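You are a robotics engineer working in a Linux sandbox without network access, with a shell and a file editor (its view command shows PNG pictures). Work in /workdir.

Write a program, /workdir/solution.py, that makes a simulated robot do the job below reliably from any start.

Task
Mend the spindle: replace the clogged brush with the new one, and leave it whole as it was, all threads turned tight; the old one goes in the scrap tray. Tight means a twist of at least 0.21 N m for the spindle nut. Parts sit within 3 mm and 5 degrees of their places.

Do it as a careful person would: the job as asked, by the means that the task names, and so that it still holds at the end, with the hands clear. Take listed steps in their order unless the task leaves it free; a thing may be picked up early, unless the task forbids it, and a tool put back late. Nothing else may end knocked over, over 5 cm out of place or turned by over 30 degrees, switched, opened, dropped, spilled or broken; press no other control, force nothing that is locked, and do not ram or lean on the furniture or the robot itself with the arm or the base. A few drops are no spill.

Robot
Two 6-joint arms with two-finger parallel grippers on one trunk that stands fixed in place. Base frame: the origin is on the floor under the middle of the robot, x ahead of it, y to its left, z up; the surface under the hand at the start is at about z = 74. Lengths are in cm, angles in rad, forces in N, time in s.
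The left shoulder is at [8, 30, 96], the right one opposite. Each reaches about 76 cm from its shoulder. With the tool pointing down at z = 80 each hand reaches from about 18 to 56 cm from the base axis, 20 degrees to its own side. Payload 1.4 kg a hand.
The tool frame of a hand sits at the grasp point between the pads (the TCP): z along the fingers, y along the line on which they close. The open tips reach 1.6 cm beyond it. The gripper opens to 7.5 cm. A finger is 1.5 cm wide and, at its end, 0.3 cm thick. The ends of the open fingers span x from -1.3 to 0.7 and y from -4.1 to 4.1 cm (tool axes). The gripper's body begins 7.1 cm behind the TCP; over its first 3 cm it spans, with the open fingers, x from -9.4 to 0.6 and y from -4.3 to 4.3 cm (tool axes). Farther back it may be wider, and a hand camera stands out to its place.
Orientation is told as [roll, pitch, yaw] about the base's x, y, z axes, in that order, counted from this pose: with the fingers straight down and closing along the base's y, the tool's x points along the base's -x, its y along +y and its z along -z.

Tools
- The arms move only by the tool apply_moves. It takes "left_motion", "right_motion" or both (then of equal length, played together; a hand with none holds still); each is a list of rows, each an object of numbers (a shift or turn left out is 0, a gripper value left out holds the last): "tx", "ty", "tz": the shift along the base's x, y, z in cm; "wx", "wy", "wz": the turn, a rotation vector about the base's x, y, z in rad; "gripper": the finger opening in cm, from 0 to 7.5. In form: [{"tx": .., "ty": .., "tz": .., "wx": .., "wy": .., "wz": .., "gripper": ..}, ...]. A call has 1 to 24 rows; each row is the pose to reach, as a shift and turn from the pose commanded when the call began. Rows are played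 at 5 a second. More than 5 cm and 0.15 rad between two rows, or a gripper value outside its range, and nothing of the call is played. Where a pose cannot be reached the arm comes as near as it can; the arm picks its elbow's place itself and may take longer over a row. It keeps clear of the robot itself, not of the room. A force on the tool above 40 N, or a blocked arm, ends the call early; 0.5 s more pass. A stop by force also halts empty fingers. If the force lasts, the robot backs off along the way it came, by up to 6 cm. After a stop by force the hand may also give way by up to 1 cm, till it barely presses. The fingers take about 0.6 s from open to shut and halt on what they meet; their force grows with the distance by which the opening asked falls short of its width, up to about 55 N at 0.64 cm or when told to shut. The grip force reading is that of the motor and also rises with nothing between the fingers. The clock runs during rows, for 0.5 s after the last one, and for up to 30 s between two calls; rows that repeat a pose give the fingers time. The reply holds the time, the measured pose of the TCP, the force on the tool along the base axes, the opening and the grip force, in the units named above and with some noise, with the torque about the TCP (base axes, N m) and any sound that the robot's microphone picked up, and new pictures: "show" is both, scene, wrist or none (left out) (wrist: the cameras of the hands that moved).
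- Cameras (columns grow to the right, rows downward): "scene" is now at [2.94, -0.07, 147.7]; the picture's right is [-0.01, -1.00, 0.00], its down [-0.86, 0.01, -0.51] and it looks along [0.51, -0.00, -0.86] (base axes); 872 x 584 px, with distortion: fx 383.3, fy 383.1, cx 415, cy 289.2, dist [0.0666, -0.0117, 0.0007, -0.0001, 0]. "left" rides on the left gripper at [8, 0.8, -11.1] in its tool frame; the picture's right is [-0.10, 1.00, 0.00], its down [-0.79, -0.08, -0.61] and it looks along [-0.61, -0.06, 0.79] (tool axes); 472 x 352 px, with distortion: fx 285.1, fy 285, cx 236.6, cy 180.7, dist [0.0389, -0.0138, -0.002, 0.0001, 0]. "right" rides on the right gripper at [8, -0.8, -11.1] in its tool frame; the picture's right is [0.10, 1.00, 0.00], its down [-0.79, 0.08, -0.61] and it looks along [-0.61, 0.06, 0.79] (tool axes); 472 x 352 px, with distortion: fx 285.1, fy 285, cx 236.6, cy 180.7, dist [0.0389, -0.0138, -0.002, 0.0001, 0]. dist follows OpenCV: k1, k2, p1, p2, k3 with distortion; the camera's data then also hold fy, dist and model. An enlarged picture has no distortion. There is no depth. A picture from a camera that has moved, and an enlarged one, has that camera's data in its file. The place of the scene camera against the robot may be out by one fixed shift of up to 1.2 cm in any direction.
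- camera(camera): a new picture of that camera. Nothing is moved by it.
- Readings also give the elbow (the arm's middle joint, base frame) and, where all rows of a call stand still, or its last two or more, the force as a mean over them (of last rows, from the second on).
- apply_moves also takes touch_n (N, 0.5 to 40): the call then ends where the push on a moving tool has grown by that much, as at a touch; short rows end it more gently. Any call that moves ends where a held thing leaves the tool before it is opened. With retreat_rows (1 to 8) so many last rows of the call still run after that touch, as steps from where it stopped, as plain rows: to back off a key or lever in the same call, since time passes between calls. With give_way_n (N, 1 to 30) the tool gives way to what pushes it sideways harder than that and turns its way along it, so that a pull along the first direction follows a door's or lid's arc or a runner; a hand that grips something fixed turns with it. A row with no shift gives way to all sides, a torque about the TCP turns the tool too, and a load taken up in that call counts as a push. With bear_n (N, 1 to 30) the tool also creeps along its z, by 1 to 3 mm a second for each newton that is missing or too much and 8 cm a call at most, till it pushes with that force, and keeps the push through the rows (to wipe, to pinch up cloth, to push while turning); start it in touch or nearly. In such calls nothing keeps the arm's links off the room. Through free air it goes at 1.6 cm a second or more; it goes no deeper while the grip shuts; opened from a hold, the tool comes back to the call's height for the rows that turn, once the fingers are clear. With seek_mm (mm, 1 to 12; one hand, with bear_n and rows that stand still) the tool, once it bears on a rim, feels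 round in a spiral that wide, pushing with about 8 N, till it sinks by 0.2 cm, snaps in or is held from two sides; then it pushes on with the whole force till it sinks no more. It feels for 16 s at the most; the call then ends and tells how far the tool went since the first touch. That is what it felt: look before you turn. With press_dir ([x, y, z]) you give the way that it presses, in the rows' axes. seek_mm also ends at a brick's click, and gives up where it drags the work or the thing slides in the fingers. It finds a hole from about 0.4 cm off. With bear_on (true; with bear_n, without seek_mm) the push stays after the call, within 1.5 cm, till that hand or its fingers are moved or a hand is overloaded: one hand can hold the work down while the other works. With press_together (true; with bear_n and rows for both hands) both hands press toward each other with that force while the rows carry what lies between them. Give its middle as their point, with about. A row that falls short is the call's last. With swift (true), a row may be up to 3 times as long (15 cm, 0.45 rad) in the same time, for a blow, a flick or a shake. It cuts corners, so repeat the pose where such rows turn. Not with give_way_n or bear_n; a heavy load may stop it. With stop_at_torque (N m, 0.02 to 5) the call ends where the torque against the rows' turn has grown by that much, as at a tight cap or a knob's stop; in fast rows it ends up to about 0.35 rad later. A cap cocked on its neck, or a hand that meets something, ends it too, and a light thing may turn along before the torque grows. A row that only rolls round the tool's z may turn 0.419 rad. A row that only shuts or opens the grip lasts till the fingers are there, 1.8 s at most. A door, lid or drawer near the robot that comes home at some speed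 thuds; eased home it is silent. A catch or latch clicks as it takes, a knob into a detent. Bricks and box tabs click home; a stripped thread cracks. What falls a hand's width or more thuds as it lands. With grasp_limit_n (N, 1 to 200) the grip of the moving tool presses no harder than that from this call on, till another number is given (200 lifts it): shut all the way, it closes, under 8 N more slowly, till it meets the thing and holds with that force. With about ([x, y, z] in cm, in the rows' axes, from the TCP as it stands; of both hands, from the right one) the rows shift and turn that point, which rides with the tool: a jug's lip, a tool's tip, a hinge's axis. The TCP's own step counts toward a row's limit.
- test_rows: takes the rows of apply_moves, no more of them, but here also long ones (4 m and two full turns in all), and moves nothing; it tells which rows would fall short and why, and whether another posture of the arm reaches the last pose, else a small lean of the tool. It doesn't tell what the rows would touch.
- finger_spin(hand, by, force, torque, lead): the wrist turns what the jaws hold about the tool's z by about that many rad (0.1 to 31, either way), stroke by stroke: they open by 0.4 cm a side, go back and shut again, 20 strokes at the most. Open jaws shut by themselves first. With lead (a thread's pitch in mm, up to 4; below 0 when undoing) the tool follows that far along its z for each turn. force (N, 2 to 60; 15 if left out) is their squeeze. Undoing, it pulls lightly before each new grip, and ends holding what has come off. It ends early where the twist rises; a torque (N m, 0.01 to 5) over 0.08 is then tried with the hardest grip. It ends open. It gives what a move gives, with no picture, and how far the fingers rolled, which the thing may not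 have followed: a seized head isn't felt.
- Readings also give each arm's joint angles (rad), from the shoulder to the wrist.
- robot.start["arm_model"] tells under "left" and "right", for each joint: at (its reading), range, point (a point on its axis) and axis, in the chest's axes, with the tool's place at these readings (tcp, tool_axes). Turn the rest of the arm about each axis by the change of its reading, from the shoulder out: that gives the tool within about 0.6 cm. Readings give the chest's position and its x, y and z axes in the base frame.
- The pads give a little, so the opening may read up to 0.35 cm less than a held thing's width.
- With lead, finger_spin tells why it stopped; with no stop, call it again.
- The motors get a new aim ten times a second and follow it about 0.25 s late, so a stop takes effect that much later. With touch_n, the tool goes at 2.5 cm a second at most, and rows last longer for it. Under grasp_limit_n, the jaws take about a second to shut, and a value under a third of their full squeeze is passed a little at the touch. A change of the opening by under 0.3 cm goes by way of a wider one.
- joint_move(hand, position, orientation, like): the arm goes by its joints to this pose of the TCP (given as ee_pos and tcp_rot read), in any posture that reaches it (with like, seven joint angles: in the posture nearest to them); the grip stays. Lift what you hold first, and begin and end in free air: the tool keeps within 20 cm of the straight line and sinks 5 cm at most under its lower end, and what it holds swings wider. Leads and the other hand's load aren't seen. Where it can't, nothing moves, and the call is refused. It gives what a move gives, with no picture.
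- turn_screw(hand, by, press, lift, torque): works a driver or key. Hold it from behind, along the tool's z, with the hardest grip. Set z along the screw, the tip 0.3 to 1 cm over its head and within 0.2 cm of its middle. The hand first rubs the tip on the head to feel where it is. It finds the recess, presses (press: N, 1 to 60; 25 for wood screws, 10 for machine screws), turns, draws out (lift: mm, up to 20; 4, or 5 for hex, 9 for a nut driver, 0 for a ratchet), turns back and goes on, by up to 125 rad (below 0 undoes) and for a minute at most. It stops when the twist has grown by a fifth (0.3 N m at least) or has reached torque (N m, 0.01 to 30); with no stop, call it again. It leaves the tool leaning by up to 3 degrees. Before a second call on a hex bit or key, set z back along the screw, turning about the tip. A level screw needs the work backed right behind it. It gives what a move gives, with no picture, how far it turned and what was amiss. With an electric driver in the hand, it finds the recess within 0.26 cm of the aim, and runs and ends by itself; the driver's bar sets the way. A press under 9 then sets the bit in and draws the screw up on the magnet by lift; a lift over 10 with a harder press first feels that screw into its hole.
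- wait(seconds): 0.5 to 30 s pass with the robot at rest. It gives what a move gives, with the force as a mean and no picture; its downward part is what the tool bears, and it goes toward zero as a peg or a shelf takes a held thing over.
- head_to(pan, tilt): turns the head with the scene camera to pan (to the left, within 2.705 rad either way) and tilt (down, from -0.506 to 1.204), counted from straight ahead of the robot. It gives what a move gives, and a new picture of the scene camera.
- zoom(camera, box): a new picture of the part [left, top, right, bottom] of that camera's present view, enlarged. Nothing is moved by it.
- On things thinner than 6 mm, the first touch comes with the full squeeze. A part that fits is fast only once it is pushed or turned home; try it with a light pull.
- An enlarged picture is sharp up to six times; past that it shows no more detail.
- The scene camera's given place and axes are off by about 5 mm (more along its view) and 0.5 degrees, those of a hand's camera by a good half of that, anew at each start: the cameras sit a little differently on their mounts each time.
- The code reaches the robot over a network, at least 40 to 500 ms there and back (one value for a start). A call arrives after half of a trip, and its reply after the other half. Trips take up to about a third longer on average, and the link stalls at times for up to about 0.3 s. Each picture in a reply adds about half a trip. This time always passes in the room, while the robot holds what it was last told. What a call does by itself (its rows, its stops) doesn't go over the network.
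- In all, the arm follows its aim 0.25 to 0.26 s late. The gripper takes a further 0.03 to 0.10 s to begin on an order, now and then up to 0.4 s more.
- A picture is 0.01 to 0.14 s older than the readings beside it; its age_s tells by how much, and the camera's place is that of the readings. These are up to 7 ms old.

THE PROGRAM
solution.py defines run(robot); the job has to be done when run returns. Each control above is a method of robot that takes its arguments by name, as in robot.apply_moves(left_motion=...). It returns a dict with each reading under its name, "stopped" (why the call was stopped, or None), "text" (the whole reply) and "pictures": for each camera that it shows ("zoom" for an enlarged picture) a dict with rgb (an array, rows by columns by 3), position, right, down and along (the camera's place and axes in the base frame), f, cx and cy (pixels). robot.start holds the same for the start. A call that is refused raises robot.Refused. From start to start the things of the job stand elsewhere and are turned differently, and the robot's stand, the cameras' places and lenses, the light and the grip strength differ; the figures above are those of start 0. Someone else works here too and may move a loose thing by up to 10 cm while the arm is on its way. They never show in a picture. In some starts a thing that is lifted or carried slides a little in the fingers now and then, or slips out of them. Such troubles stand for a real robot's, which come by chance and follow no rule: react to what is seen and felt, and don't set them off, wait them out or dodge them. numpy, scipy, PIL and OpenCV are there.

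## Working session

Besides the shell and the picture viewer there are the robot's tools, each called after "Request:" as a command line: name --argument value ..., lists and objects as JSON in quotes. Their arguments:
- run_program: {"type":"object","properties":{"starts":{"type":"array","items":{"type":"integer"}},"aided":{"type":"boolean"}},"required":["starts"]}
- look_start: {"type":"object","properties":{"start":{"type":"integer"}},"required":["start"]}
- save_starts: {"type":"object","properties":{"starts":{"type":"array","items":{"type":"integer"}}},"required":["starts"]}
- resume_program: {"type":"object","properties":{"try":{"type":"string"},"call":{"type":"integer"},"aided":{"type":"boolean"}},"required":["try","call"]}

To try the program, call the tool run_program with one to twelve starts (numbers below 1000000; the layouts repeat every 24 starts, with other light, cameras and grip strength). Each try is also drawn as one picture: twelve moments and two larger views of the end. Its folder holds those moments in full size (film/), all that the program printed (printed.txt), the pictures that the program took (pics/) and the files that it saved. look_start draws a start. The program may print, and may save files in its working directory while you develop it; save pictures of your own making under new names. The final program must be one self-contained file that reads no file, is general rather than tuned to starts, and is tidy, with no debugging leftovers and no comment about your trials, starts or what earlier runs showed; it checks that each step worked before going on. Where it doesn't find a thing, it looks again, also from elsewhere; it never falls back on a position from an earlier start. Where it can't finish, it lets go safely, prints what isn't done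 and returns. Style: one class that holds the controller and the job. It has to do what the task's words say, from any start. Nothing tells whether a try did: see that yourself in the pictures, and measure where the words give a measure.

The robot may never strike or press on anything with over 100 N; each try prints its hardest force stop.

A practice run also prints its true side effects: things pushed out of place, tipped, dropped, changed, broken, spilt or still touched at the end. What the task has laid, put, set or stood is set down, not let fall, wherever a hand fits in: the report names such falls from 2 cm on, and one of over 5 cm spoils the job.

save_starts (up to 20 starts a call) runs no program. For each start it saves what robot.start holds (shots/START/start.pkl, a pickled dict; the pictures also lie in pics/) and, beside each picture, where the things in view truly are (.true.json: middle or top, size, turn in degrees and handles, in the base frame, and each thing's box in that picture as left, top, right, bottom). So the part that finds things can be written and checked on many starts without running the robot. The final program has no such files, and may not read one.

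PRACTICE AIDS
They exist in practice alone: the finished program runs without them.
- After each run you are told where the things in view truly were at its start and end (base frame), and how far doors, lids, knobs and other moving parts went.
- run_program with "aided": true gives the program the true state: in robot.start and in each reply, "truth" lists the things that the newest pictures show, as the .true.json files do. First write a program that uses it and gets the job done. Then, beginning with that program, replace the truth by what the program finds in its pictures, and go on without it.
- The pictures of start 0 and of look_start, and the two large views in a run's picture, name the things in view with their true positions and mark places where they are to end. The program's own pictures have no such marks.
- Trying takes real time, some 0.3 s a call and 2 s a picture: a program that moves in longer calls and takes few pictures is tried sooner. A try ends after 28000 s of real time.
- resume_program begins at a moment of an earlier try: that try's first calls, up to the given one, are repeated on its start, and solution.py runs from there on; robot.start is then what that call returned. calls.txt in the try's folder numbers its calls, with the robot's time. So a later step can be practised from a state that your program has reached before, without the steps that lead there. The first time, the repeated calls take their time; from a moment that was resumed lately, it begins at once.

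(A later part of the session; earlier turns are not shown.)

```bash
cd /workdir && ls && wc -l src/*.py && cat dev/mk.sh && cat dev/full.py && cat dev/wrap.py
```

```text
dev
pics
runs
shots
solution.py
src
start0
view
   94 src/a_geometry.py
   42 src/b_shapes.py
  240 src/c_vision.py
  179 src/d_arm.py
  160 src/e_survey.py
  245 src/f_control.py
  271 src/g_seeing.py
  467 src/h_steps.py
    4 src/z_run.py
 1702 total
#!/bin/bash
# usage: mk.sh experiment.py  (dev build)
cd /workdir; cat src/[a-y]_*.py dev/wrap.py "$1" > solution.py; python -m pyflakes solution.py 2>/dev/null | head -20; python -c "import ast;ast.parse(open('solution.py').read())"
def run(robot): dev_run(robot, lambda r: SpindleJob(r).work())


# ======================= DEV ONLY =======================
import pickle, time, traceback, sys, os
np.set_printoptions(precision=2, suppress=True, linewidth=200)
LOG = []; FITS = []
_DEV = open('dev.txt', 'w'); _print = print
def dprint(*a, **k): _print(*a, file=_DEV, flush=True)
def print(*a, **k): _print(*a); dprint('PRINT', *a)
class Spy:
    def __init__(s, robot):
        s._r = robot; s.start = robot.start; s.Refused = robot.Refused; s.n = 0; s.last = dict(robot.start)
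    def __getattr__(s, name):
        def call(**kw):
            r = getattr(s._r, name)(**kw); s.n += 1; s.last.update(r)
            e = {k: v for k, v in s.last.items() if k not in ('pictures', 'arm_model')}
            e['call'] = name; e['kw'] = kw; e['n'] = s.n
            e['pics'] = {c: dict(p) for c, p in (r.get('pictures') or {}).items()}
            LOG.append(e)
            if name != 'zoom':
                x = [l for l in r['text'].split('\n') if l and not l.startswith(('left_', 'right_', 'chest', 'head', 'time', 'truth', 'left joints', 'right joints'))]
                if x or r['stopped']: dprint('   #%d t=%s STOPPED=%s TEXT %s' % (s.n, r.get('time_s'), r['stopped'], x))
            return r
        return call
_fit = fit
def fit(view, edges, frame, prior, pivot, *a):
    r = _fit(view, edges, frame, prior, pivot, *a)
    f = sys._getframe(1)
    if f.f_code.co_name == 'fit_shape': body = f.f_locals['body']; f = f.f_back
    else: body = None
    while f.f_code.co_name.startswith('<'): f = f.f_back
    who = f.f_code.co_name
    px, n, _ = edge_geometry(view, edges, r.pose, r.pose[:3, 3])
    w = nearest_edges(view, px, n, 1.0)[1] if len(px) else []
    FITS.append(dict(who=who, n=len(LOG), px=px, w=w, covered=np.packbits(view.covered), pose=view.pose, f=view.f, centre=view.centre,
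                     pic=[i for i, e in enumerate(LOG) for p in e['pics'].values() if p['rgb'] is view.rgb or (p['rgb'].shape == view.rgb.shape and p['f'] == view.f and np.array_equal(p['rgb'], view.rgb))][-1],
                     frame=frame, prior=prior, pivot=pivot, body=body and vars(body), res=vars(r), tool=getattr(view, 'tool', None), reading=getattr(view, 'reading', None)))
    dprint('   fit%d #%d %s sup %.2f n %d d %s deg %s sd %s %s' % (len(FITS) - 1, len(LOG), who, r.support, len(px), r.twist[:3], r.twist[3:] / DEG, np.sqrt(np.diag(r.cov))[:3], np.sqrt(np.diag(r.cov))[3:] / DEG))
    return r
def truth(name):
    t = LOG[-1].get('truth') if LOG else None
    t = t['things'] if isinstance(t, dict) else t
    for x in t or ():
        if x['name'] == name: return x
def show(job, arm, tag=''):
    L = job.readings; h = arm.name; T = job.tool(arm)
    dprint('  #%d' % len(LOG), tag, 't', L['time_s'], 'tip', carry(T, FINGERTIP) - job.spindle[:3, 3], 'rot', L[h + '_tcp_rot'], 'F', L[h + '_contact_force'], 'T', L[h + '_wrist_torque'], 'w', L[h + '_grip_width'], L[h + '_grip_force'])
def dev_run(robot, body):
    t = time.time(); c = time.process_time()
    try: body(Spy(robot))
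    except Exception as e: traceback.print_exc(file=_DEV); print('CRASH', repr(e), traceback.format_tb(e.__traceback__)[-1][-200:])
    finally:
        print('DEV real %.0f s cpu %.0f s calls %d' % (time.time() - t, time.process_time() - c, len(LOG)))
        for e in LOG:
            for p in e['pics'].values(): p['rgb'] = cv2.imencode('.png', p['rgb'])[1]
        pickle.dump(dict(log=LOG, fits=FITS, start={k: v for k, v in robot.start.items() if k != 'pictures'}), open('log.pkl', 'wb'))

def _trace(name, after=False):
    f = getattr(SpindleJob, name)
    def g(self, *a, **k):
        d = [getattr(x, 'name', x if isinstance(x, (str, int, float)) else '.') for x in a]
        if not after: dprint('#%d t=%s %s %s' % (len(LOG), self.readings['time_s'], name, d))
        r = f(self, *a, **k)
        if after:
            arm = a[0]; extra = ''
            if arm.held is not None and arm.grip is not None:
                H = self.tool(arm) @ arm.grip; extra = ' held %s lean %s' % (H[:3, 3] - self.spindle[:3, 3], H[:2, 2] / DEG)
                t = truth(arm.held.name)
                if t: extra += ' true %s %s' % (t['centre'], t['tilt'])
            show(self, arm, '%s %s -> %s%s' % (name, d[1:], r if isinstance(r, (float, str, bool)) else '', extra)) if self.spindle is not None else None
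        return r
    setattr(SpindleJob, name, g)
for _n in 'survey search move unscrew screw_down slide_on set_down put_aside put_in_tray take free_hands fasten withdraw'.split(): _trace(_n)
for _n in 'glide nudge swing shut_hand inspect_grip'.split(): _trace(_n, True)
def _seen(name):
    f = getattr(SpindleJob, name)
    def g(self, a, thing, *b):
        r = f(self, a, thing, *b); t = truth(thing.name)
        dprint('  #%d' % len(LOG), name, thing.name, r, thing.place, 'rise %.2f' % thing.rise,
               (middle_of(thing, thing.pose), 'tip %.0f' % (np.arccos(np.clip(thing.pose[2, 2], -1, 1)) / DEG)) if r and name == 'see_loose' else '', t and (t['centre'], t['tilt']))
        return r
    setattr(SpindleJob, name, g)
_seen('see_loose'); _seen('see_on_shaft')
_sil = fit_silhouette
def fit_silhouette(view, colour, *a):
    r = _sil(view, colour, *a); dprint('   silhouette #%d' % len(LOG), colour, 'sup %.2f' % r.support, r.pose[:3, 3], 'yaw %.0f' % (np.arctan2(r.pose[1, 0], r.pose[0, 0]) / DEG), colour == 'yellow' and truth('scrap tray')); return r
_shows = shows
def shows(view, thing, frame):
    hull = hull_of(thing, frame, 0.0); seen = silhouette(view, hull) & ~view.covered
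    red = colours(log_tone(view.rgb, 1.5) - view.mat)["red"]; area = cv2.contourArea(cv2.convexHull(project(view, hull).astype(np.float32)))
    r = _shows(view, thing, frame); dprint('   shows', thing.name, r, 'seen %.2f' % (seen.sum() / area), ' '.join('%s %.2f' % (k, (seen & m).sum() / max(1, seen.sum())) for k, m in colours(log_tone(view.rgb, 1.5) - view.mat).items() if (seen & m).sum() > .03 * seen.sum())); return r
_bare = SpindleJob.mat_is_bare
def _b(self, arm, spot):
    r = _bare(self, arm, spot); dprint('   bare #%d' % len(LOG), r, spot); return r
SpindleJob.mat_is_bare = _b
```

```bash
cd /workdir && cat src/a_*.py src/b_*.py
```

```text
"""Replace the clogged brush of the deflashing spindle.

The head camera finds the things on the mat.  The hand camera then fits edge models of the
spindle and its parts; these fits correct the arm's readings and tell how a part lies in the
fingers.  Lengths are in cm, angles in rad, poses are 4 x 4 matrices in the base frame.
"""
from contextlib import suppress
from functools import partial
from itertools import product
from types import SimpleNamespace

import cv2
import numpy as np
from scipy.linalg import block_diag
from scipy.ndimage import gaussian_filter1d
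from scipy.sparse import coo_matrix
from scipy.sparse.csgraph import dijkstra
from scipy.spatial.transform import Rotation

TABLE = 74.0
UP = np.array([0.0, 0.0, 1.0])
FINGERS_DOWN = np.diag([-1.0, 1.0, -1.0])
DEG = np.pi / 180


# ---------------------------------------------------------------------------- geometry

def rotation(vector):
    vector = np.array(vector, float)
    return Rotation.from_rotvec(vector.reshape(-1, 3)).as_matrix().reshape(vector.shape + (3,))


def rotation_vector(matrix):
    return Rotation.from_matrix(matrix).as_rotvec()


def about(axis, angle):
    """Rotation matrices about a base axis (0, 1, 2) for one angle or an array of them."""
    angle = np.asarray(angle, float)
    i, j = (axis + 1) % 3, (axis + 2) % 3
    matrix = np.zeros(angle.shape + (3, 3))
    matrix[..., axis, axis] = 1
    matrix[..., i, i] = matrix[..., j, j] = np.cos(angle)
    matrix[..., j, i] = np.sin(angle)
    matrix[..., i, j] = -np.sin(angle)
    return matrix


def pose(position, matrix=np.eye(3)):
    result = np.zeros(np.shape(matrix)[:-2] + (4, 4))
    result[..., :3, :3], result[..., :3, 3], result[..., 3, 3] = matrix, position, 1
    return result


def inverse(frame):
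    return np.linalg.inv(frame)


def carry(frame, points):
    """Points given in a frame, told in the frame's parent."""
    return np.asarray(points, float) @ frame[:3, :3].T + frame[:3, 3]


def shifted(frame, shift):
    result = frame.copy()
    result[..., :3, 3] += shift
    return result


def twisted(frame, twist, pivot=None):
    """Frames shifted by twist[:3] and turned by twist[3:] about the pivot, or their own origin."""
    turn, origin = rotation(twist[..., 3:]), frame[..., :3, 3]
    if pivot is not None:
        origin = pivot + turn @ (origin - pivot)
    return pose(origin + twist[..., :3], turn @ frame[..., :3, :3])


def twist_between(start, end):
    return np.r_[end[:3, 3] - start[:3, 3], rotation_vector(end[:3, :3] @ start[:3, :3].T)]


def spread(shift, turn):
    """Covariance of a twist from its standard deviations along and about the three axes."""
    return np.diag(np.r_[np.ones(3) * shift, np.ones(3) * turn] ** 2)


def wrap(angle):
    return (angle + np.pi) % (2 * np.pi) - np.pi


def lean(frame):
    """Angle of a frame's z axis from the vertical."""
    return float(np.arccos(min(1.0, abs(frame[2, 2]))))


# ---------------------------------------------------------------------------- shapes
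# A shape stands on z = 0 around its z axis.  solids (z0, z1, r0, r1) hide what lies behind
# them; rings (z, r, x, y), the outlines of walls (z0, z1, r) and plate edges are tracked.
# A face (z, r0, r1) is a flat ring on top that has to look plain.

def shape(solids=(), rings=(), walls=(), plate=None, face=None):
    rings = [tuple(ring) + (0.0, 0.0)[len(ring) - 2:] for ring in rings]
    return SimpleNamespace(solids=list(solids), rings=rings, walls=list(walls), plate=plate, face=face)


def stacked(base, parts):
    """The base shape with the given parts on its shaft."""
    whole = shape(base.solids, base.rings, base.walls, base.plate)
    for part in parts:
        up = part.seat + part.rise
        whole.solids += [(a + up, b + up, r0, r1) for a, b, r0, r1 in part.shape.solids]
        whole.rings += [(z + up, r, x, y) for z, r, x, y in part.shape.rings]
        whole.walls += [(a + up, b + up, r) for a, b, r in part.shape.walls]
    return whole


SHAFT_TIP = 16.0
BOLTS = [(x, y) for x in (-4.0, 4.0) for y in (-5.0, 5.0)]
SPINDLE = shape(
    solids=[(0, 6.16, 4.0, 4.0), (6.16, 6.76, 4.0, 3.6), (6.76, 7.3, 3.6, 1.4), (7.3, 8.4, 1.4, 1.4),
            (8.4, 9.2, 2.0, 2.0), (9.2, 13.8, 0.6, 0.6), (13.8, SHAFT_TIP, 0.4, 0.38)],
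    rings=[(6.16, 4.0), (8.39, 1.995), (9.16, 1.995), (13.79, 0.6), (SHAFT_TIP, 0.28)]
    + [(1.53, r, x, y) for x, y in BOLTS for r in (0.59, 0.22)],
    walls=[(1.5, 6.1, 4.0), (9.4, 13.7, 0.6), (14.3, 15.7, 0.38)],
    plate=(5.11, 6.19, 0.2, 1.04))
NUT_SHAPE = shape([(0, 0.45, 1.15, 1.15), (0.45, 1.6, 1.39, 1.35)], [(1.6, 1.34), (1.6, 0.53), (0.47, 1.39)],
                  [(0.6, 1.45, 1.41)], face=(1.6, 0.75, 1.1))
NUT_UNDERSIDE = shape([(0, 1.15, 1.35, 1.39), (1.15, 1.6, 1.15, 1.15)], [(1.6, 1.12), (1.6, 0.53), (1.13, 1.39)],
                      [(0.15, 1.0, 1.41)], face=(1.6, 0.72, 0.92))
FLANGE_SHAPE = shape([(0, 1.1, 2.1, 2.08)], [(1.06, 2.09), (1.1, 0.735), (1.0, 0.635), (0.05, 2.09)],
                     [(0.2, 0.9, 2.1)], face=(1.1, 1.0, 1.8))
BRUSH_SHAPE = shape([(0.3, 3.7, 2.68, 2.68), (0, 4.0, 1.5, 1.48)], [(3.955, 1.495), (4.0, 0.735), (3.9, 0.635)],
                    face=(4.0, 0.95, 1.22))
TRAY_HALF, TRAY_FLOOR, TRAY_RIM = np.array([6.5, 6.0]), 0.4, 3.2
TRAY_CORNERS = np.array([(x * (TRAY_HALF[0] - cut), y * (TRAY_HALF[1] - 0.5 + cut), z)
                         for x in (-1, 1) for y in (-1, 1) for cut in (0, 0.5) for z in (0, TRAY_RIM)])
```

```bash
cd /workdir && cat src/c_*.py src/d_*.py
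```

```text
def outline(body, eye):
    """Points and tangents of a shape's edges as they can be seen from the eye."""
    pieces = []

    def line(start, end):
        start, end = np.array(start, float), np.array(end, float)
        length = np.linalg.norm(end - start)
        count = int(min(16, 2 + 3 * length))
        share = (np.arange(count)[:, None] + 0.5) / count
        pieces.append((start + share * (end - start), np.tile((end - start) / length, (count, 1))))

    for z, radius, x, y in body.rings:
        count = int(np.clip(32 * radius, 10, 64))
        angle = np.arange(count) * 2 * np.pi / count
        cos, sin = np.cos(angle), np.sin(angle)
        pieces.append((np.c_[x + radius * cos, y + radius * sin, 0 * cos + z], np.c_[-sin, cos, 0 * cos]))
    for low, high, radius in body.walls:
        half = np.arccos(min(1.0, radius / np.hypot(eye[0], eye[1])))
        for angle in np.arctan2(eye[1], eye[0]) + np.array([-half, half]):
            x, y = radius * np.cos(angle), radius * np.sin(angle)
            line((x, y, low), (x, y, high))
    if body.plate:
        x, y, low, high = body.plate
        for side in (-1, 1):
            z = low if side * eye[0] > x else high
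            line((side * x, 0.5 - y, z), (side * x, y - 0.5, z))
            z = low if side * eye[1] > y else high
            line((0.5 - x, side * y, z), (x - 0.5, side * y, z))
    points, tangents = (np.vstack(column) for column in zip(*pieces))
    rays = eye - points
    rays /= np.linalg.norm(rays, axis=1)[:, None]
    probes = points[:, None] + rays[:, None] * np.r_[0.02, 0.1:1:0.1, 1:12:0.25][:, None]
    radial, z = np.hypot(probes[..., 0], probes[..., 1]), probes[..., 2]
    hidden = np.zeros(len(points), bool)
    for low, high, r0, r1 in body.solids:
        limit = r0 + (r1 - r0) * (z - low) / (high - low) - 0.03
        hidden |= ((z > low) & (z < high) & (radial < limit)).any(1)
    return points[~hidden], tangents[~hidden]


# ---------------------------------------------------------------------------- pictures

def make_view(picture, frame, mat):
    """An undistorted picture with its camera's pose and the mat's tone in that camera.
    Pixels marked in `covered` are ignored."""
    rgb = np.asarray(picture["rgb"], np.uint8)
    tone = cv2.GaussianBlur(16 * np.sqrt(rgb.astype(np.float32)), (0, 0), 0.8)
    grain = float(np.median(np.linalg.norm(tone[:, 1:] - tone[:, :-1], axis=2)))
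    return SimpleNamespace(rgb=rgb, tone=tone, faint=max(5.0, 3 * grain), pose=frame, mat=mat, f=picture["f"],
                           centre=np.array([picture["cx"], picture["cy"]]),
                           covered=np.zeros(rgb.shape[:2], bool))


def camera_pose(picture):
    left, _, right = np.linalg.svd(np.array([picture["right"], picture["down"], picture["along"]]).T)
    return pose(picture["position"], left @ right)


def project(view, points):
    local = (np.asarray(points, float) - view.pose[:3, 3]) @ view.pose[:3, :3]
    return view.centre + view.f * local[..., :2] / np.maximum(local[..., 2:], 0.5)


def sample(image, pixels):
    pixels = np.asarray(pixels, np.float32)
    return cv2.remap(image, pixels[..., 0], pixels[..., 1], cv2.INTER_LINEAR)


def in_sight(view, pixels):
    height, width = view.covered.shape
    inside = ((pixels > 3) & (pixels < [width - 4, height - 4])).all(-1)
    index = np.where(inside[..., None], pixels, 0).astype(int)
    return inside & ~view.covered[index[..., 1], index[..., 0]]


def silhouette(view, points):
    """Mask of the part of a view that the hull of these points takes up."""
    hull = cv2.convexHull(np.clip(project(view, points), -5000, 5000).astype(np.int32))
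    return cv2.fillConvexPoly(np.zeros(view.covered.shape, np.uint8), hull, 1) > 0


def cylinder(frame, radius, low, high):
    """Points around both ends of a cylinder on a frame's z axis."""
    rim = about(2, np.arange(16) * np.pi / 8) @ [radius, 0, 0]
    return carry(frame, np.vstack([rim + [0, 0, low], rim + [0, 0, high]]))


def without(view, *hulls):
    """A copy of a view in which these hulls of points are ignored too."""
    covered = np.any([view.covered] + [silhouette(view, points) for points in hulls], axis=0)
    return SimpleNamespace(**{**vars(view), "covered": covered})


def edge_geometry(view, edges, frame, pivot):
    """Pixels and normals of the visible model edges, and how a twist of the model moves them."""
    points, tangents = edges(carry(inverse(frame), view.pose[:3, 3]))
    points, tangents = carry(frame, points), tangents @ frame[:3, :3].T
    pixels = project(view, points)
    along = project(view, points + 0.01 * tangents) - pixels
    normals = along[:, ::-1] * [1, -1] / (np.linalg.norm(along, axis=1)[:, None] + 1e-9)
    motions = [np.tile(axis, (len(points), 1)) for axis in np.eye(3)]
    motions += [np.cross(axis, points - pivot) for axis in np.eye(3)]
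    slopes = np.stack([(project(view, points + 1e-3 * m) - pixels) / 1e-3 for m in motions], axis=2)
    keep = in_sight(view, pixels)
    return pixels[keep], normals[keep], slopes[keep]


def nearest_edges(view, pixels, normals, width):
    """Offset along each normal to the likeliest edge in the picture, and its weight (0 to 1)."""
    steps = np.arange(-int(3 * width) - 3, int(3 * width) + 3.1, 0.5)
    across = pixels[:, None] + normals[:, None] * steps[:, None]
    sideways = (normals[:, ::-1] * [1, -1])[:, None]
    profile = sum(sample(view.tone, across + k * sideways) for k in (-1.5, 0, 1.5)) / 3
    slope = np.linalg.norm(profile[:, 2:] - profile[:, :-2], axis=2)
    before, here, after = slope[:, :-2], slope[:, 1:-1], slope[:, 2:]
    peak = (here >= before) & (here > after)
    offset = steps[2:-2] + peak * 0.25 * (before - after) / np.minimum(before - 2 * here + after, -1e-6)
    weight = peak * here ** 2 / (here ** 2 + view.faint ** 2) * np.exp(-0.5 * (offset / width) ** 2)
    best = np.arange(len(pixels)), weight.argmax(1)
    return offset[best], weight[best]


def edge_maps(view):
    """For eight directions: how clearly an edge runs across that direction at each pixel."""
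    smooth = cv2.GaussianBlur(view.tone, (0, 0), 0.8)
    dx, dy = (cv2.Sobel(smooth, -1, a, 1 - a) / 8 for a in (1, 0))
    xx, yy, xy = (dx * dx).sum(2), (dy * dy).sum(2), (dx * dy).sum(2)
    scale = ~view.covered / (xx + yy + view.faint ** 2)
    cos, sin = (cv2.GaussianBlur((m * scale).astype(np.float32), (0, 0), 1.5) for m in (xx - yy, 2 * xy))
    return np.stack([cos * np.cos(k * np.pi / 4) + sin * np.sin(k * np.pi / 4) for k in range(8)])


def first_guesses(view, edges, frame, doubt, pivot):
    """Twists within the doubt (a covariance) that lay the model's edges roughly on the picture's."""
    pixels, normals, slopes = edge_geometry(view, edges, frame, pivot)
    if len(pixels) < 12:
        return []
    common = slopes.mean(0)
    twists = np.random.default_rng(0).normal(size=(80, 6)) @ np.linalg.cholesky(doubt).T
    twists[0] = 0
    warps = np.einsum("nij,kj->kni", slopes - common, twists)
    count = int(np.clip(6 * (warps ** 2).sum(2).mean(), 8, 80))
    reach = int(np.clip(3 * np.sqrt(np.linalg.eigvalsh(common @ doubt @ common.T)[-1]), 4, 110))
    pad = reach + 60
    maps = np.pad(edge_maps(view), ((0, 0), (pad, pad), (pad, pad)))
    bins = np.round(np.arctan2(normals[:, 1], normals[:, 0]) * 8 / np.pi).astype(int) % 8
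    found = []
    for twist, warp in zip(twists[:count], warps):
        corners = np.round(pixels + np.clip(warp, -55, 55)).astype(int) + pad - reach
        score = sum(maps[b, v:v + 2 * reach + 1, u:u + 2 * reach + 1] for b, (u, v) in zip(bins, corners))
        v, u = np.unravel_index(score.argmax(), score.shape)
        shift = np.linalg.pinv(common[:, :3]) @ (np.array([u, v]) - reach - common @ twist)
        found.append((score.max(), twist + np.r_[shift, 0, 0, 0]))
    return [twist for _, twist in sorted(found, key=lambda item: -item[0])[:3]]


def plainness(view, face, frame):
    """Share of a flat ring on top of a shape in which the picture shows no edge."""
    if face is None:
        return 1.0
    z, inner, outer = face
    pixels = project(view, np.vstack([cylinder(frame, radius, z, z) for radius in (inner, outer)]))
    pixels = pixels[in_sight(view, pixels)]
    if len(pixels) == 0:
        return 0.0
    around = sample(view.tone, pixels[:, None] + [(1.5, 0), (0, 1.5), (-1.5, 0), (0, -1.5)])
    return float((np.linalg.norm(np.ptp(around, axis=1), axis=1) < 1.6 * view.faint).mean())


def fit(view, edges, frame, prior, pivot, face=None):
    """Fit a model to a view.  edges(eye) gives its visible edges, frame its expected pose and
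    prior the covariance of that pose as a twist about the pivot.  The result's support is the
    share of the model's edges that the picture confirms."""
    firmness = np.linalg.inv(prior)
    best = SimpleNamespace(pose=frame, twist=np.zeros(6), cov=prior, support=0.0, merit=-np.inf)
    for narrowing in (1.0, 0.25, 0.06):
        start = best
        for guess in first_guesses(view, edges, start.pose, narrowing * prior, pivot + start.twist[:3]):
            twist = start.twist + guess
            for width in (2.5, 2.0, 1.5, 1.2, 1.0, 1.0, 1.0):
                pixels, normals, slopes = edge_geometry(view, edges, twisted(frame, twist, pivot),
                                                        pivot + twist[:3])
                if len(pixels) < 12:
                    break
                offset, weight = nearest_edges(view, pixels, normals, width)
                rows = np.einsum("ni,nij->nj", normals, slopes)
                cov = np.linalg.inv(rows.T @ (rows * weight[:, None]) + firmness)
                twist = twist + cov @ (rows.T @ (weight * offset) - firmness @ twist)
            else:
                found = twisted(frame, twist, pivot)
                support = weight.mean() * min(1.0, plainness(view, face, found) / 0.7)
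                merit = support - 0.002 * twist @ firmness @ twist
                if merit > best.merit:
                    best = SimpleNamespace(pose=found, twist=twist, cov=cov, support=support, merit=merit)
    return best


def fit_shape(view, body, frame, prior, pivot):
    return fit(view, lambda eye: outline(body, eye), frame, prior, pivot, body.face)


def log_tone(rgb, blur):
    return np.log(cv2.GaussianBlur(rgb, (0, 0), blur) + 8.0)


def colours(tone):
    """Masks of the colours that matter, from log tones counted from the mat's."""
    red, blue, bright = tone[..., 0] - tone[..., 1], tone[..., 2] - tone[..., 1], tone[..., 1]
    grey = (red > 0.035) & (red < 0.22) & (blue < 0.02) & (blue > -0.25) & (red - blue > 0.085)
    return dict(
        mat=(abs(red) < 0.05) & (abs(blue) < 0.08) & (red - blue < 0.085),
        grey=grey, dark=grey & (bright < 0.3), white=grey & (bright > 0.25),
        green=(red > -0.1) & (red < 0.045) & (blue < -0.15) & (blue > -0.6),
        yellow=(red > 0.12) & (red < 0.6) & (blue < -0.6),
        red=(red > 0.4) & (blue > -0.6),
        blue=(red < -0.2) & (blue > 0.18))


def fit_silhouette(view, colour, points, frames):
    """Slide and turn the hull of a body's points over the table, from the best of these frames,
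    till it covers a patch of its colour.  The result's support tells how well the two agree."""
    scale = view.f / np.linalg.norm(frames[0][:3, 3] - view.pose[:3, 3])
    masks = colours(log_tone(view.rgb, 0.08 * scale) - view.mat)
    weight = np.where(masks[colour], 1.0, np.where(masks["grey"], -0.2, -1.0)) * ~view.covered

    def loss(frame):
        return -weight[silhouette(view, carry(frame, points))].sum()

    frame = min(frames, key=loss)
    moves = np.vstack([np.zeros(6), np.diag([1, 1, 0, 0, 0, 0.2]), -np.diag([1, 1, 0, 0, 0, 0.2])])
    moves = moves[[0, 1, 2, 6, 7, 8, 12]]
    for size in (1.0, 1.0, 1.0, 0.6, 0.6, 0.6, 0.3, 0.3, 0.3, 0.3, 0.1, 0.1, 0.1, 0.1):
        frame = min(twisted(frame, size * moves, carry(frame, points.mean(0))), key=loss)
    inside = silhouette(view, carry(frame, points))
    near = cv2.distanceTransform(np.uint8(~inside), cv2.DIST_L2, 3) < scale
    either = (inside & (weight < -0.5)) | (near & (weight > 0))
    support = (inside & (weight > 0)).sum() / (either.sum() + scale ** 2)
    return SimpleNamespace(pose=frame, gain=-loss(frame), support=support)


# ---------------------------------------------------------------------------- arm and hand

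UPPER_ARM, FOREARM, WRIST_LINK, SHOULDER_OUT, LONGEST_SPAN = 26.4, 25.2, 7.4, 2.0, 51.1
WRIST_POINT = np.array([-4.42, 0.0, -16.62])
FINGERTIP = np.array([-0.05, 0.0, 1.6])
WIDE_OPEN = 7.5


def posture(base, tools):
    """The arm's posture for tool poses: joint angles, points on the joints' axes, those axes,
    and the slack to the nearest limit (in rad, or in dm of reach), which is below 0 out of reach."""
    turn = tools[..., :3, :3]
    wrist = turn @ WRIST_POINT + tools[..., :3, 3]
    swing = np.arctan2(wrist[..., 1] - base[1], wrist[..., 0] - base[0])
    plane = about(2, swing)
    rest = np.swapaxes(plane, -1, -2) @ turn @ FINGERS_DOWN
    tilt = -np.arctan2(rest[..., 0, 2], rest[..., 2, 2])
    side = -np.arcsin(np.clip(rest[..., 1, 2], -1, 1))
    roll = np.arctan2(rest[..., 1, 0], rest[..., 1, 1])
    link = plane @ about(1, -tilt)
    shoulder = base + SHOULDER_OUT * plane[..., 0]
    knuckle = wrist + WRIST_LINK * link[..., 2]
    out, up = ((knuckle - shoulder) * plane[..., 0]).sum(-1), knuckle[..., 2] - base[2]
    span = np.hypot(out, up)
    bend = np.arccos(np.clip((span ** 2 - UPPER_ARM ** 2 - FOREARM ** 2) / (2 * UPPER_ARM * FOREARM), -1, 1))
    lift = np.arctan2(out, up) - np.arctan2(FOREARM * np.sin(bend), UPPER_ARM + FOREARM * np.cos(bend))
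    flex = 2.9 - tilt - lift - bend
    elbow = shoulder + UPPER_ARM * (plane @ about(1, lift))[..., 2]
    slack = np.min([(LONGEST_SPAN - span) / 10, 2.6 - bend, 1.47 - abs(flex), 1.4 - abs(side),
                    1.98 - abs(roll), 1.4 - abs(lift), (out - 12) / 20], axis=0)
    return SimpleNamespace(
        angles=np.stack([swing, lift, bend, flex, side, roll], -1), slack=slack,
        points=np.stack([base + 0 * wrist, shoulder, elbow, knuckle, wrist, wrist], -2),
        axes=np.stack([plane[..., 2]] + 3 * [plane[..., 1]] + [link[..., 0], turn[..., 2]], -2))


def finger_edges(opening):
    """Points and tangents (tool frame) of the fingers' outline as the hand camera sees it."""
    strokes = [((-2.73, 0, -1.5), (-0.64, 0, 1.3), 12), ((-0.25, 0, 1.44), (0.35, 0, 1.44), 4),
               ((0.6, 0.35, 1.3), (0.6, 0.62, -0.2), 8), ((0.6, 0.7, -0.9), (0.6, 1.56, -3.0), 12),
               ((0.5, 0.03, 1.67), (0.5, 0.11, 1.67), 2)]
    points, tangents = [], []
    for side in (-1, 1):
        for start, end, count in strokes:
            start, end = (np.array([start, end]) + [0, opening / 2, 0]) * [1, side, 1]
            points.append(start + (np.arange(count)[:, None] + 0.5) / count * (end - start))
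            tangents.append(np.tile((end - start) / np.linalg.norm(end - start), (count, 1)))
    return np.vstack(points), np.vstack(tangents)


def hand_blocks(opening):
    """Corners (tool frame) of convex blocks that hold the fingers and the gripper's body."""
    levels = [(1.75, -0.5, 0.4), (-0.9, -2.5, 0.85), (-5.2, -5.9, 2.9), (-7.0, -7.2, 2.9)]
    sections = [[(x, opening / 2 + y, z) for x in (back, 0.7) for y in (-0.1, thick)]
                for z, back, thick in levels]
    blocks = [np.array(a + b) * [1, side, 1] for side in (-1, 1) for a, b in zip(sections, sections[1:])]
    return blocks + [np.array([(x, y, z) for x in (-9.4, 0.9) for y in (-6, 6) for z in (-6.8, -8.0)])]


def hand_balls(opening):
    """Balls (x, y, z, radius in the tool frame) that fill out the hand with its camera."""
    finger = [(x, opening / 2 + y, z, radius) for xs, y, z, radius in (
        ((-0.3, 0.35), 0.15, 1.35, 0.3), ((-1.2, 0.2), 0.3, 0.0, 0.4), ((-2.3, -1.0, 0.1), 0.5, -1.5, 0.55),
        ((-3.3, -1.7, -0.2), 0.8, -3.2, 0.9), ((-4.6, -2.6, -0.7), 1.2, -5.3, 1.4)) for x in xs]
    body = [(x, y, -8.6, 1.7) for x in (-7.9, -5.5, -3.2, -0.9) for y in (-4.5, -1.5, 1.5, 4.5)]
    rest = [(-4.4, 0, -13.5, 5.0), (-4.4, 0, -19.0, 5.0), (8, 0, -11.4, 2.4), (4, 0, -12.5, 1.8)]
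    return np.vstack([finger, np.array(finger) * [1, -1, 1, 1], body, rest])


def hand_over(point, heading, tilt):
    """Tool poses with the fingertips at a point, headed that way and tilted ahead from the vertical."""
    turn = about(2, heading) @ about(1, -tilt) @ FINGERS_DOWN
    return pose(point - turn @ FINGERTIP, turn)


def heading_of(tool):
    return float(np.arctan2(-tool[0, 1], tool[1, 1]))


def straight(start, end, shares):
    """Poses at these shares of the straight way between two poses."""
    return twisted(start, np.outer(shares, twist_between(start, end)))


def eased(length):
    """Shares of a way that is so many rows long at full speed, starting and ending gently."""
    count = 1
    while True:
        steps = np.minimum(1, np.minimum(np.arange(1, count + 1), np.arange(count, 0, -1)) / 2.5)
        if steps.sum() >= length:
            return np.cumsum(steps) / steps.sum()
        count += 1


def cheapest_way(points, cost, start, goal):
    """Indices of the cheapest way between two nodes of a 3-d grid, or None.  cost is by the cm."""
    nodes = np.arange(cost.size).reshape(cost.shape)
    padded = np.pad(nodes, 1, constant_values=-1)
    points, flat, links = points.reshape(-1, 3), cost.ravel(), []
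    for i, j, k in np.ndindex(2, 3, 3):
        onward = padded[i + 1:, j:, k:][:cost.shape[0], :cost.shape[1], :cost.shape[2]]
        a, b = nodes[onward >= 0], onward[onward >= 0]
        links.append((a, b, (0.3 + np.linalg.norm(points[a] - points[b], axis=1)) * (flat[a] + flat[b])))
    a, b, weight = map(np.concatenate, zip(*links))
    open_ = np.isfinite(weight)
    graph = coo_matrix((weight[open_], (a[open_], b[open_])), shape=(cost.size,) * 2)
    _, before = dijkstra(graph, indices=nodes[start], return_predecessors=True)
    way = [nodes[goal]]
    while way[-1] != nodes[start]:
        if before[way[-1]] < 0:
            return None
        way.append(before[way[-1]])
    return np.array(np.unravel_index(way[::-1], cost.shape)).T


# The true tool pose differs from its reading by a twist, taken as a Gaussian process.  Its sources
# are offsets of the six joints, a shift of the base, and a shift and turn of the hand; each has a
# lasting share and one that changes with the posture.
LASTING = np.r_[[0.7 * DEG] * 3, [2.8 * DEG] * 3, [1.0] * 3, [0.1] * 3, [0.3 * DEG] * 3] ** 2
BY_POSTURE = np.r_[[0.05 * DEG] * 6, [0.1] * 3, [0.0] * 3, [0.15 * DEG] * 3] ** 2


def error_sources(arm, readings):
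    """For tool readings: how each source of error twists the tool, and the joint angles."""
    joints = posture(arm.base, readings)
    effect = np.zeros(readings.shape[:-2] + (6, 15))
    lever = readings[..., None, :3, 3] - joints.points
    effect[..., :3, :6] = np.swapaxes(np.cross(joints.axes, lever), -1, -2)
    effect[..., 3:, :6] = np.swapaxes(joints.axes, -1, -2)
    effect[..., :3, 6:9] = np.eye(3)
    effect[..., :3, 9:12] = effect[..., 3:, 12:] = readings[..., :3, :3]
    return SimpleNamespace(effect=effect, angles=joints.angles)


def error_covariance(here, known):
    """Covariance (... x 6 x 6n) of the error at some readings with that at n others."""
    apart = ((here.angles[..., None, :] - known.angles) ** 2).sum(-1)
    variance = LASTING + BY_POSTURE * np.exp(-apart / 2)[..., None]
    sources = (variance[..., None, :] * known.effect).reshape(apart.shape[:-1] + (-1, 15))
    return here.effect @ np.swapaxes(sources, -1, -2)


def expected_error(arm, readings):
    if not arm.sightings:
        return np.zeros(readings.shape[:-2] + (6,))
    return error_covariance(error_sources(arm, readings), arm.known) @ arm.weights


def error_doubt(arm, reading):
    """Covariance of the error that is left at one reading."""
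    here = error_sources(arm, reading)
    doubt = here.effect * (LASTING + BY_POSTURE) @ here.effect.T
    if arm.sightings:
        link = error_covariance(here, arm.known)
        doubt = doubt - link @ arm.gain @ link.T
    return (doubt + doubt.T) / 2


def add_sighting(arm, reading, firmness, evidence):
    """Take in a measured error twist, given as its information matrix and vector."""
    arm.sightings.append((reading, firmness, evidence))
    readings, matrices, vectors = zip(*arm.sightings)
    arm.known, firm = error_sources(arm, np.array(readings)), block_diag(*matrices)
    joint = error_covariance(arm.known, arm.known).reshape(firm.shape)
    solved = np.linalg.inv(np.eye(len(firm)) + firm @ joint)
    arm.gain, arm.weights = solved @ firm, solved @ np.concatenate(vectors)


def true_pose(arm, readings):
    return twisted(readings, expected_error(arm, readings))


def reading_for(arm, tools):
    readings = tools
    for _ in range(3):
        readings = twisted(tools, -expected_error(arm, readings))
    return readings
```

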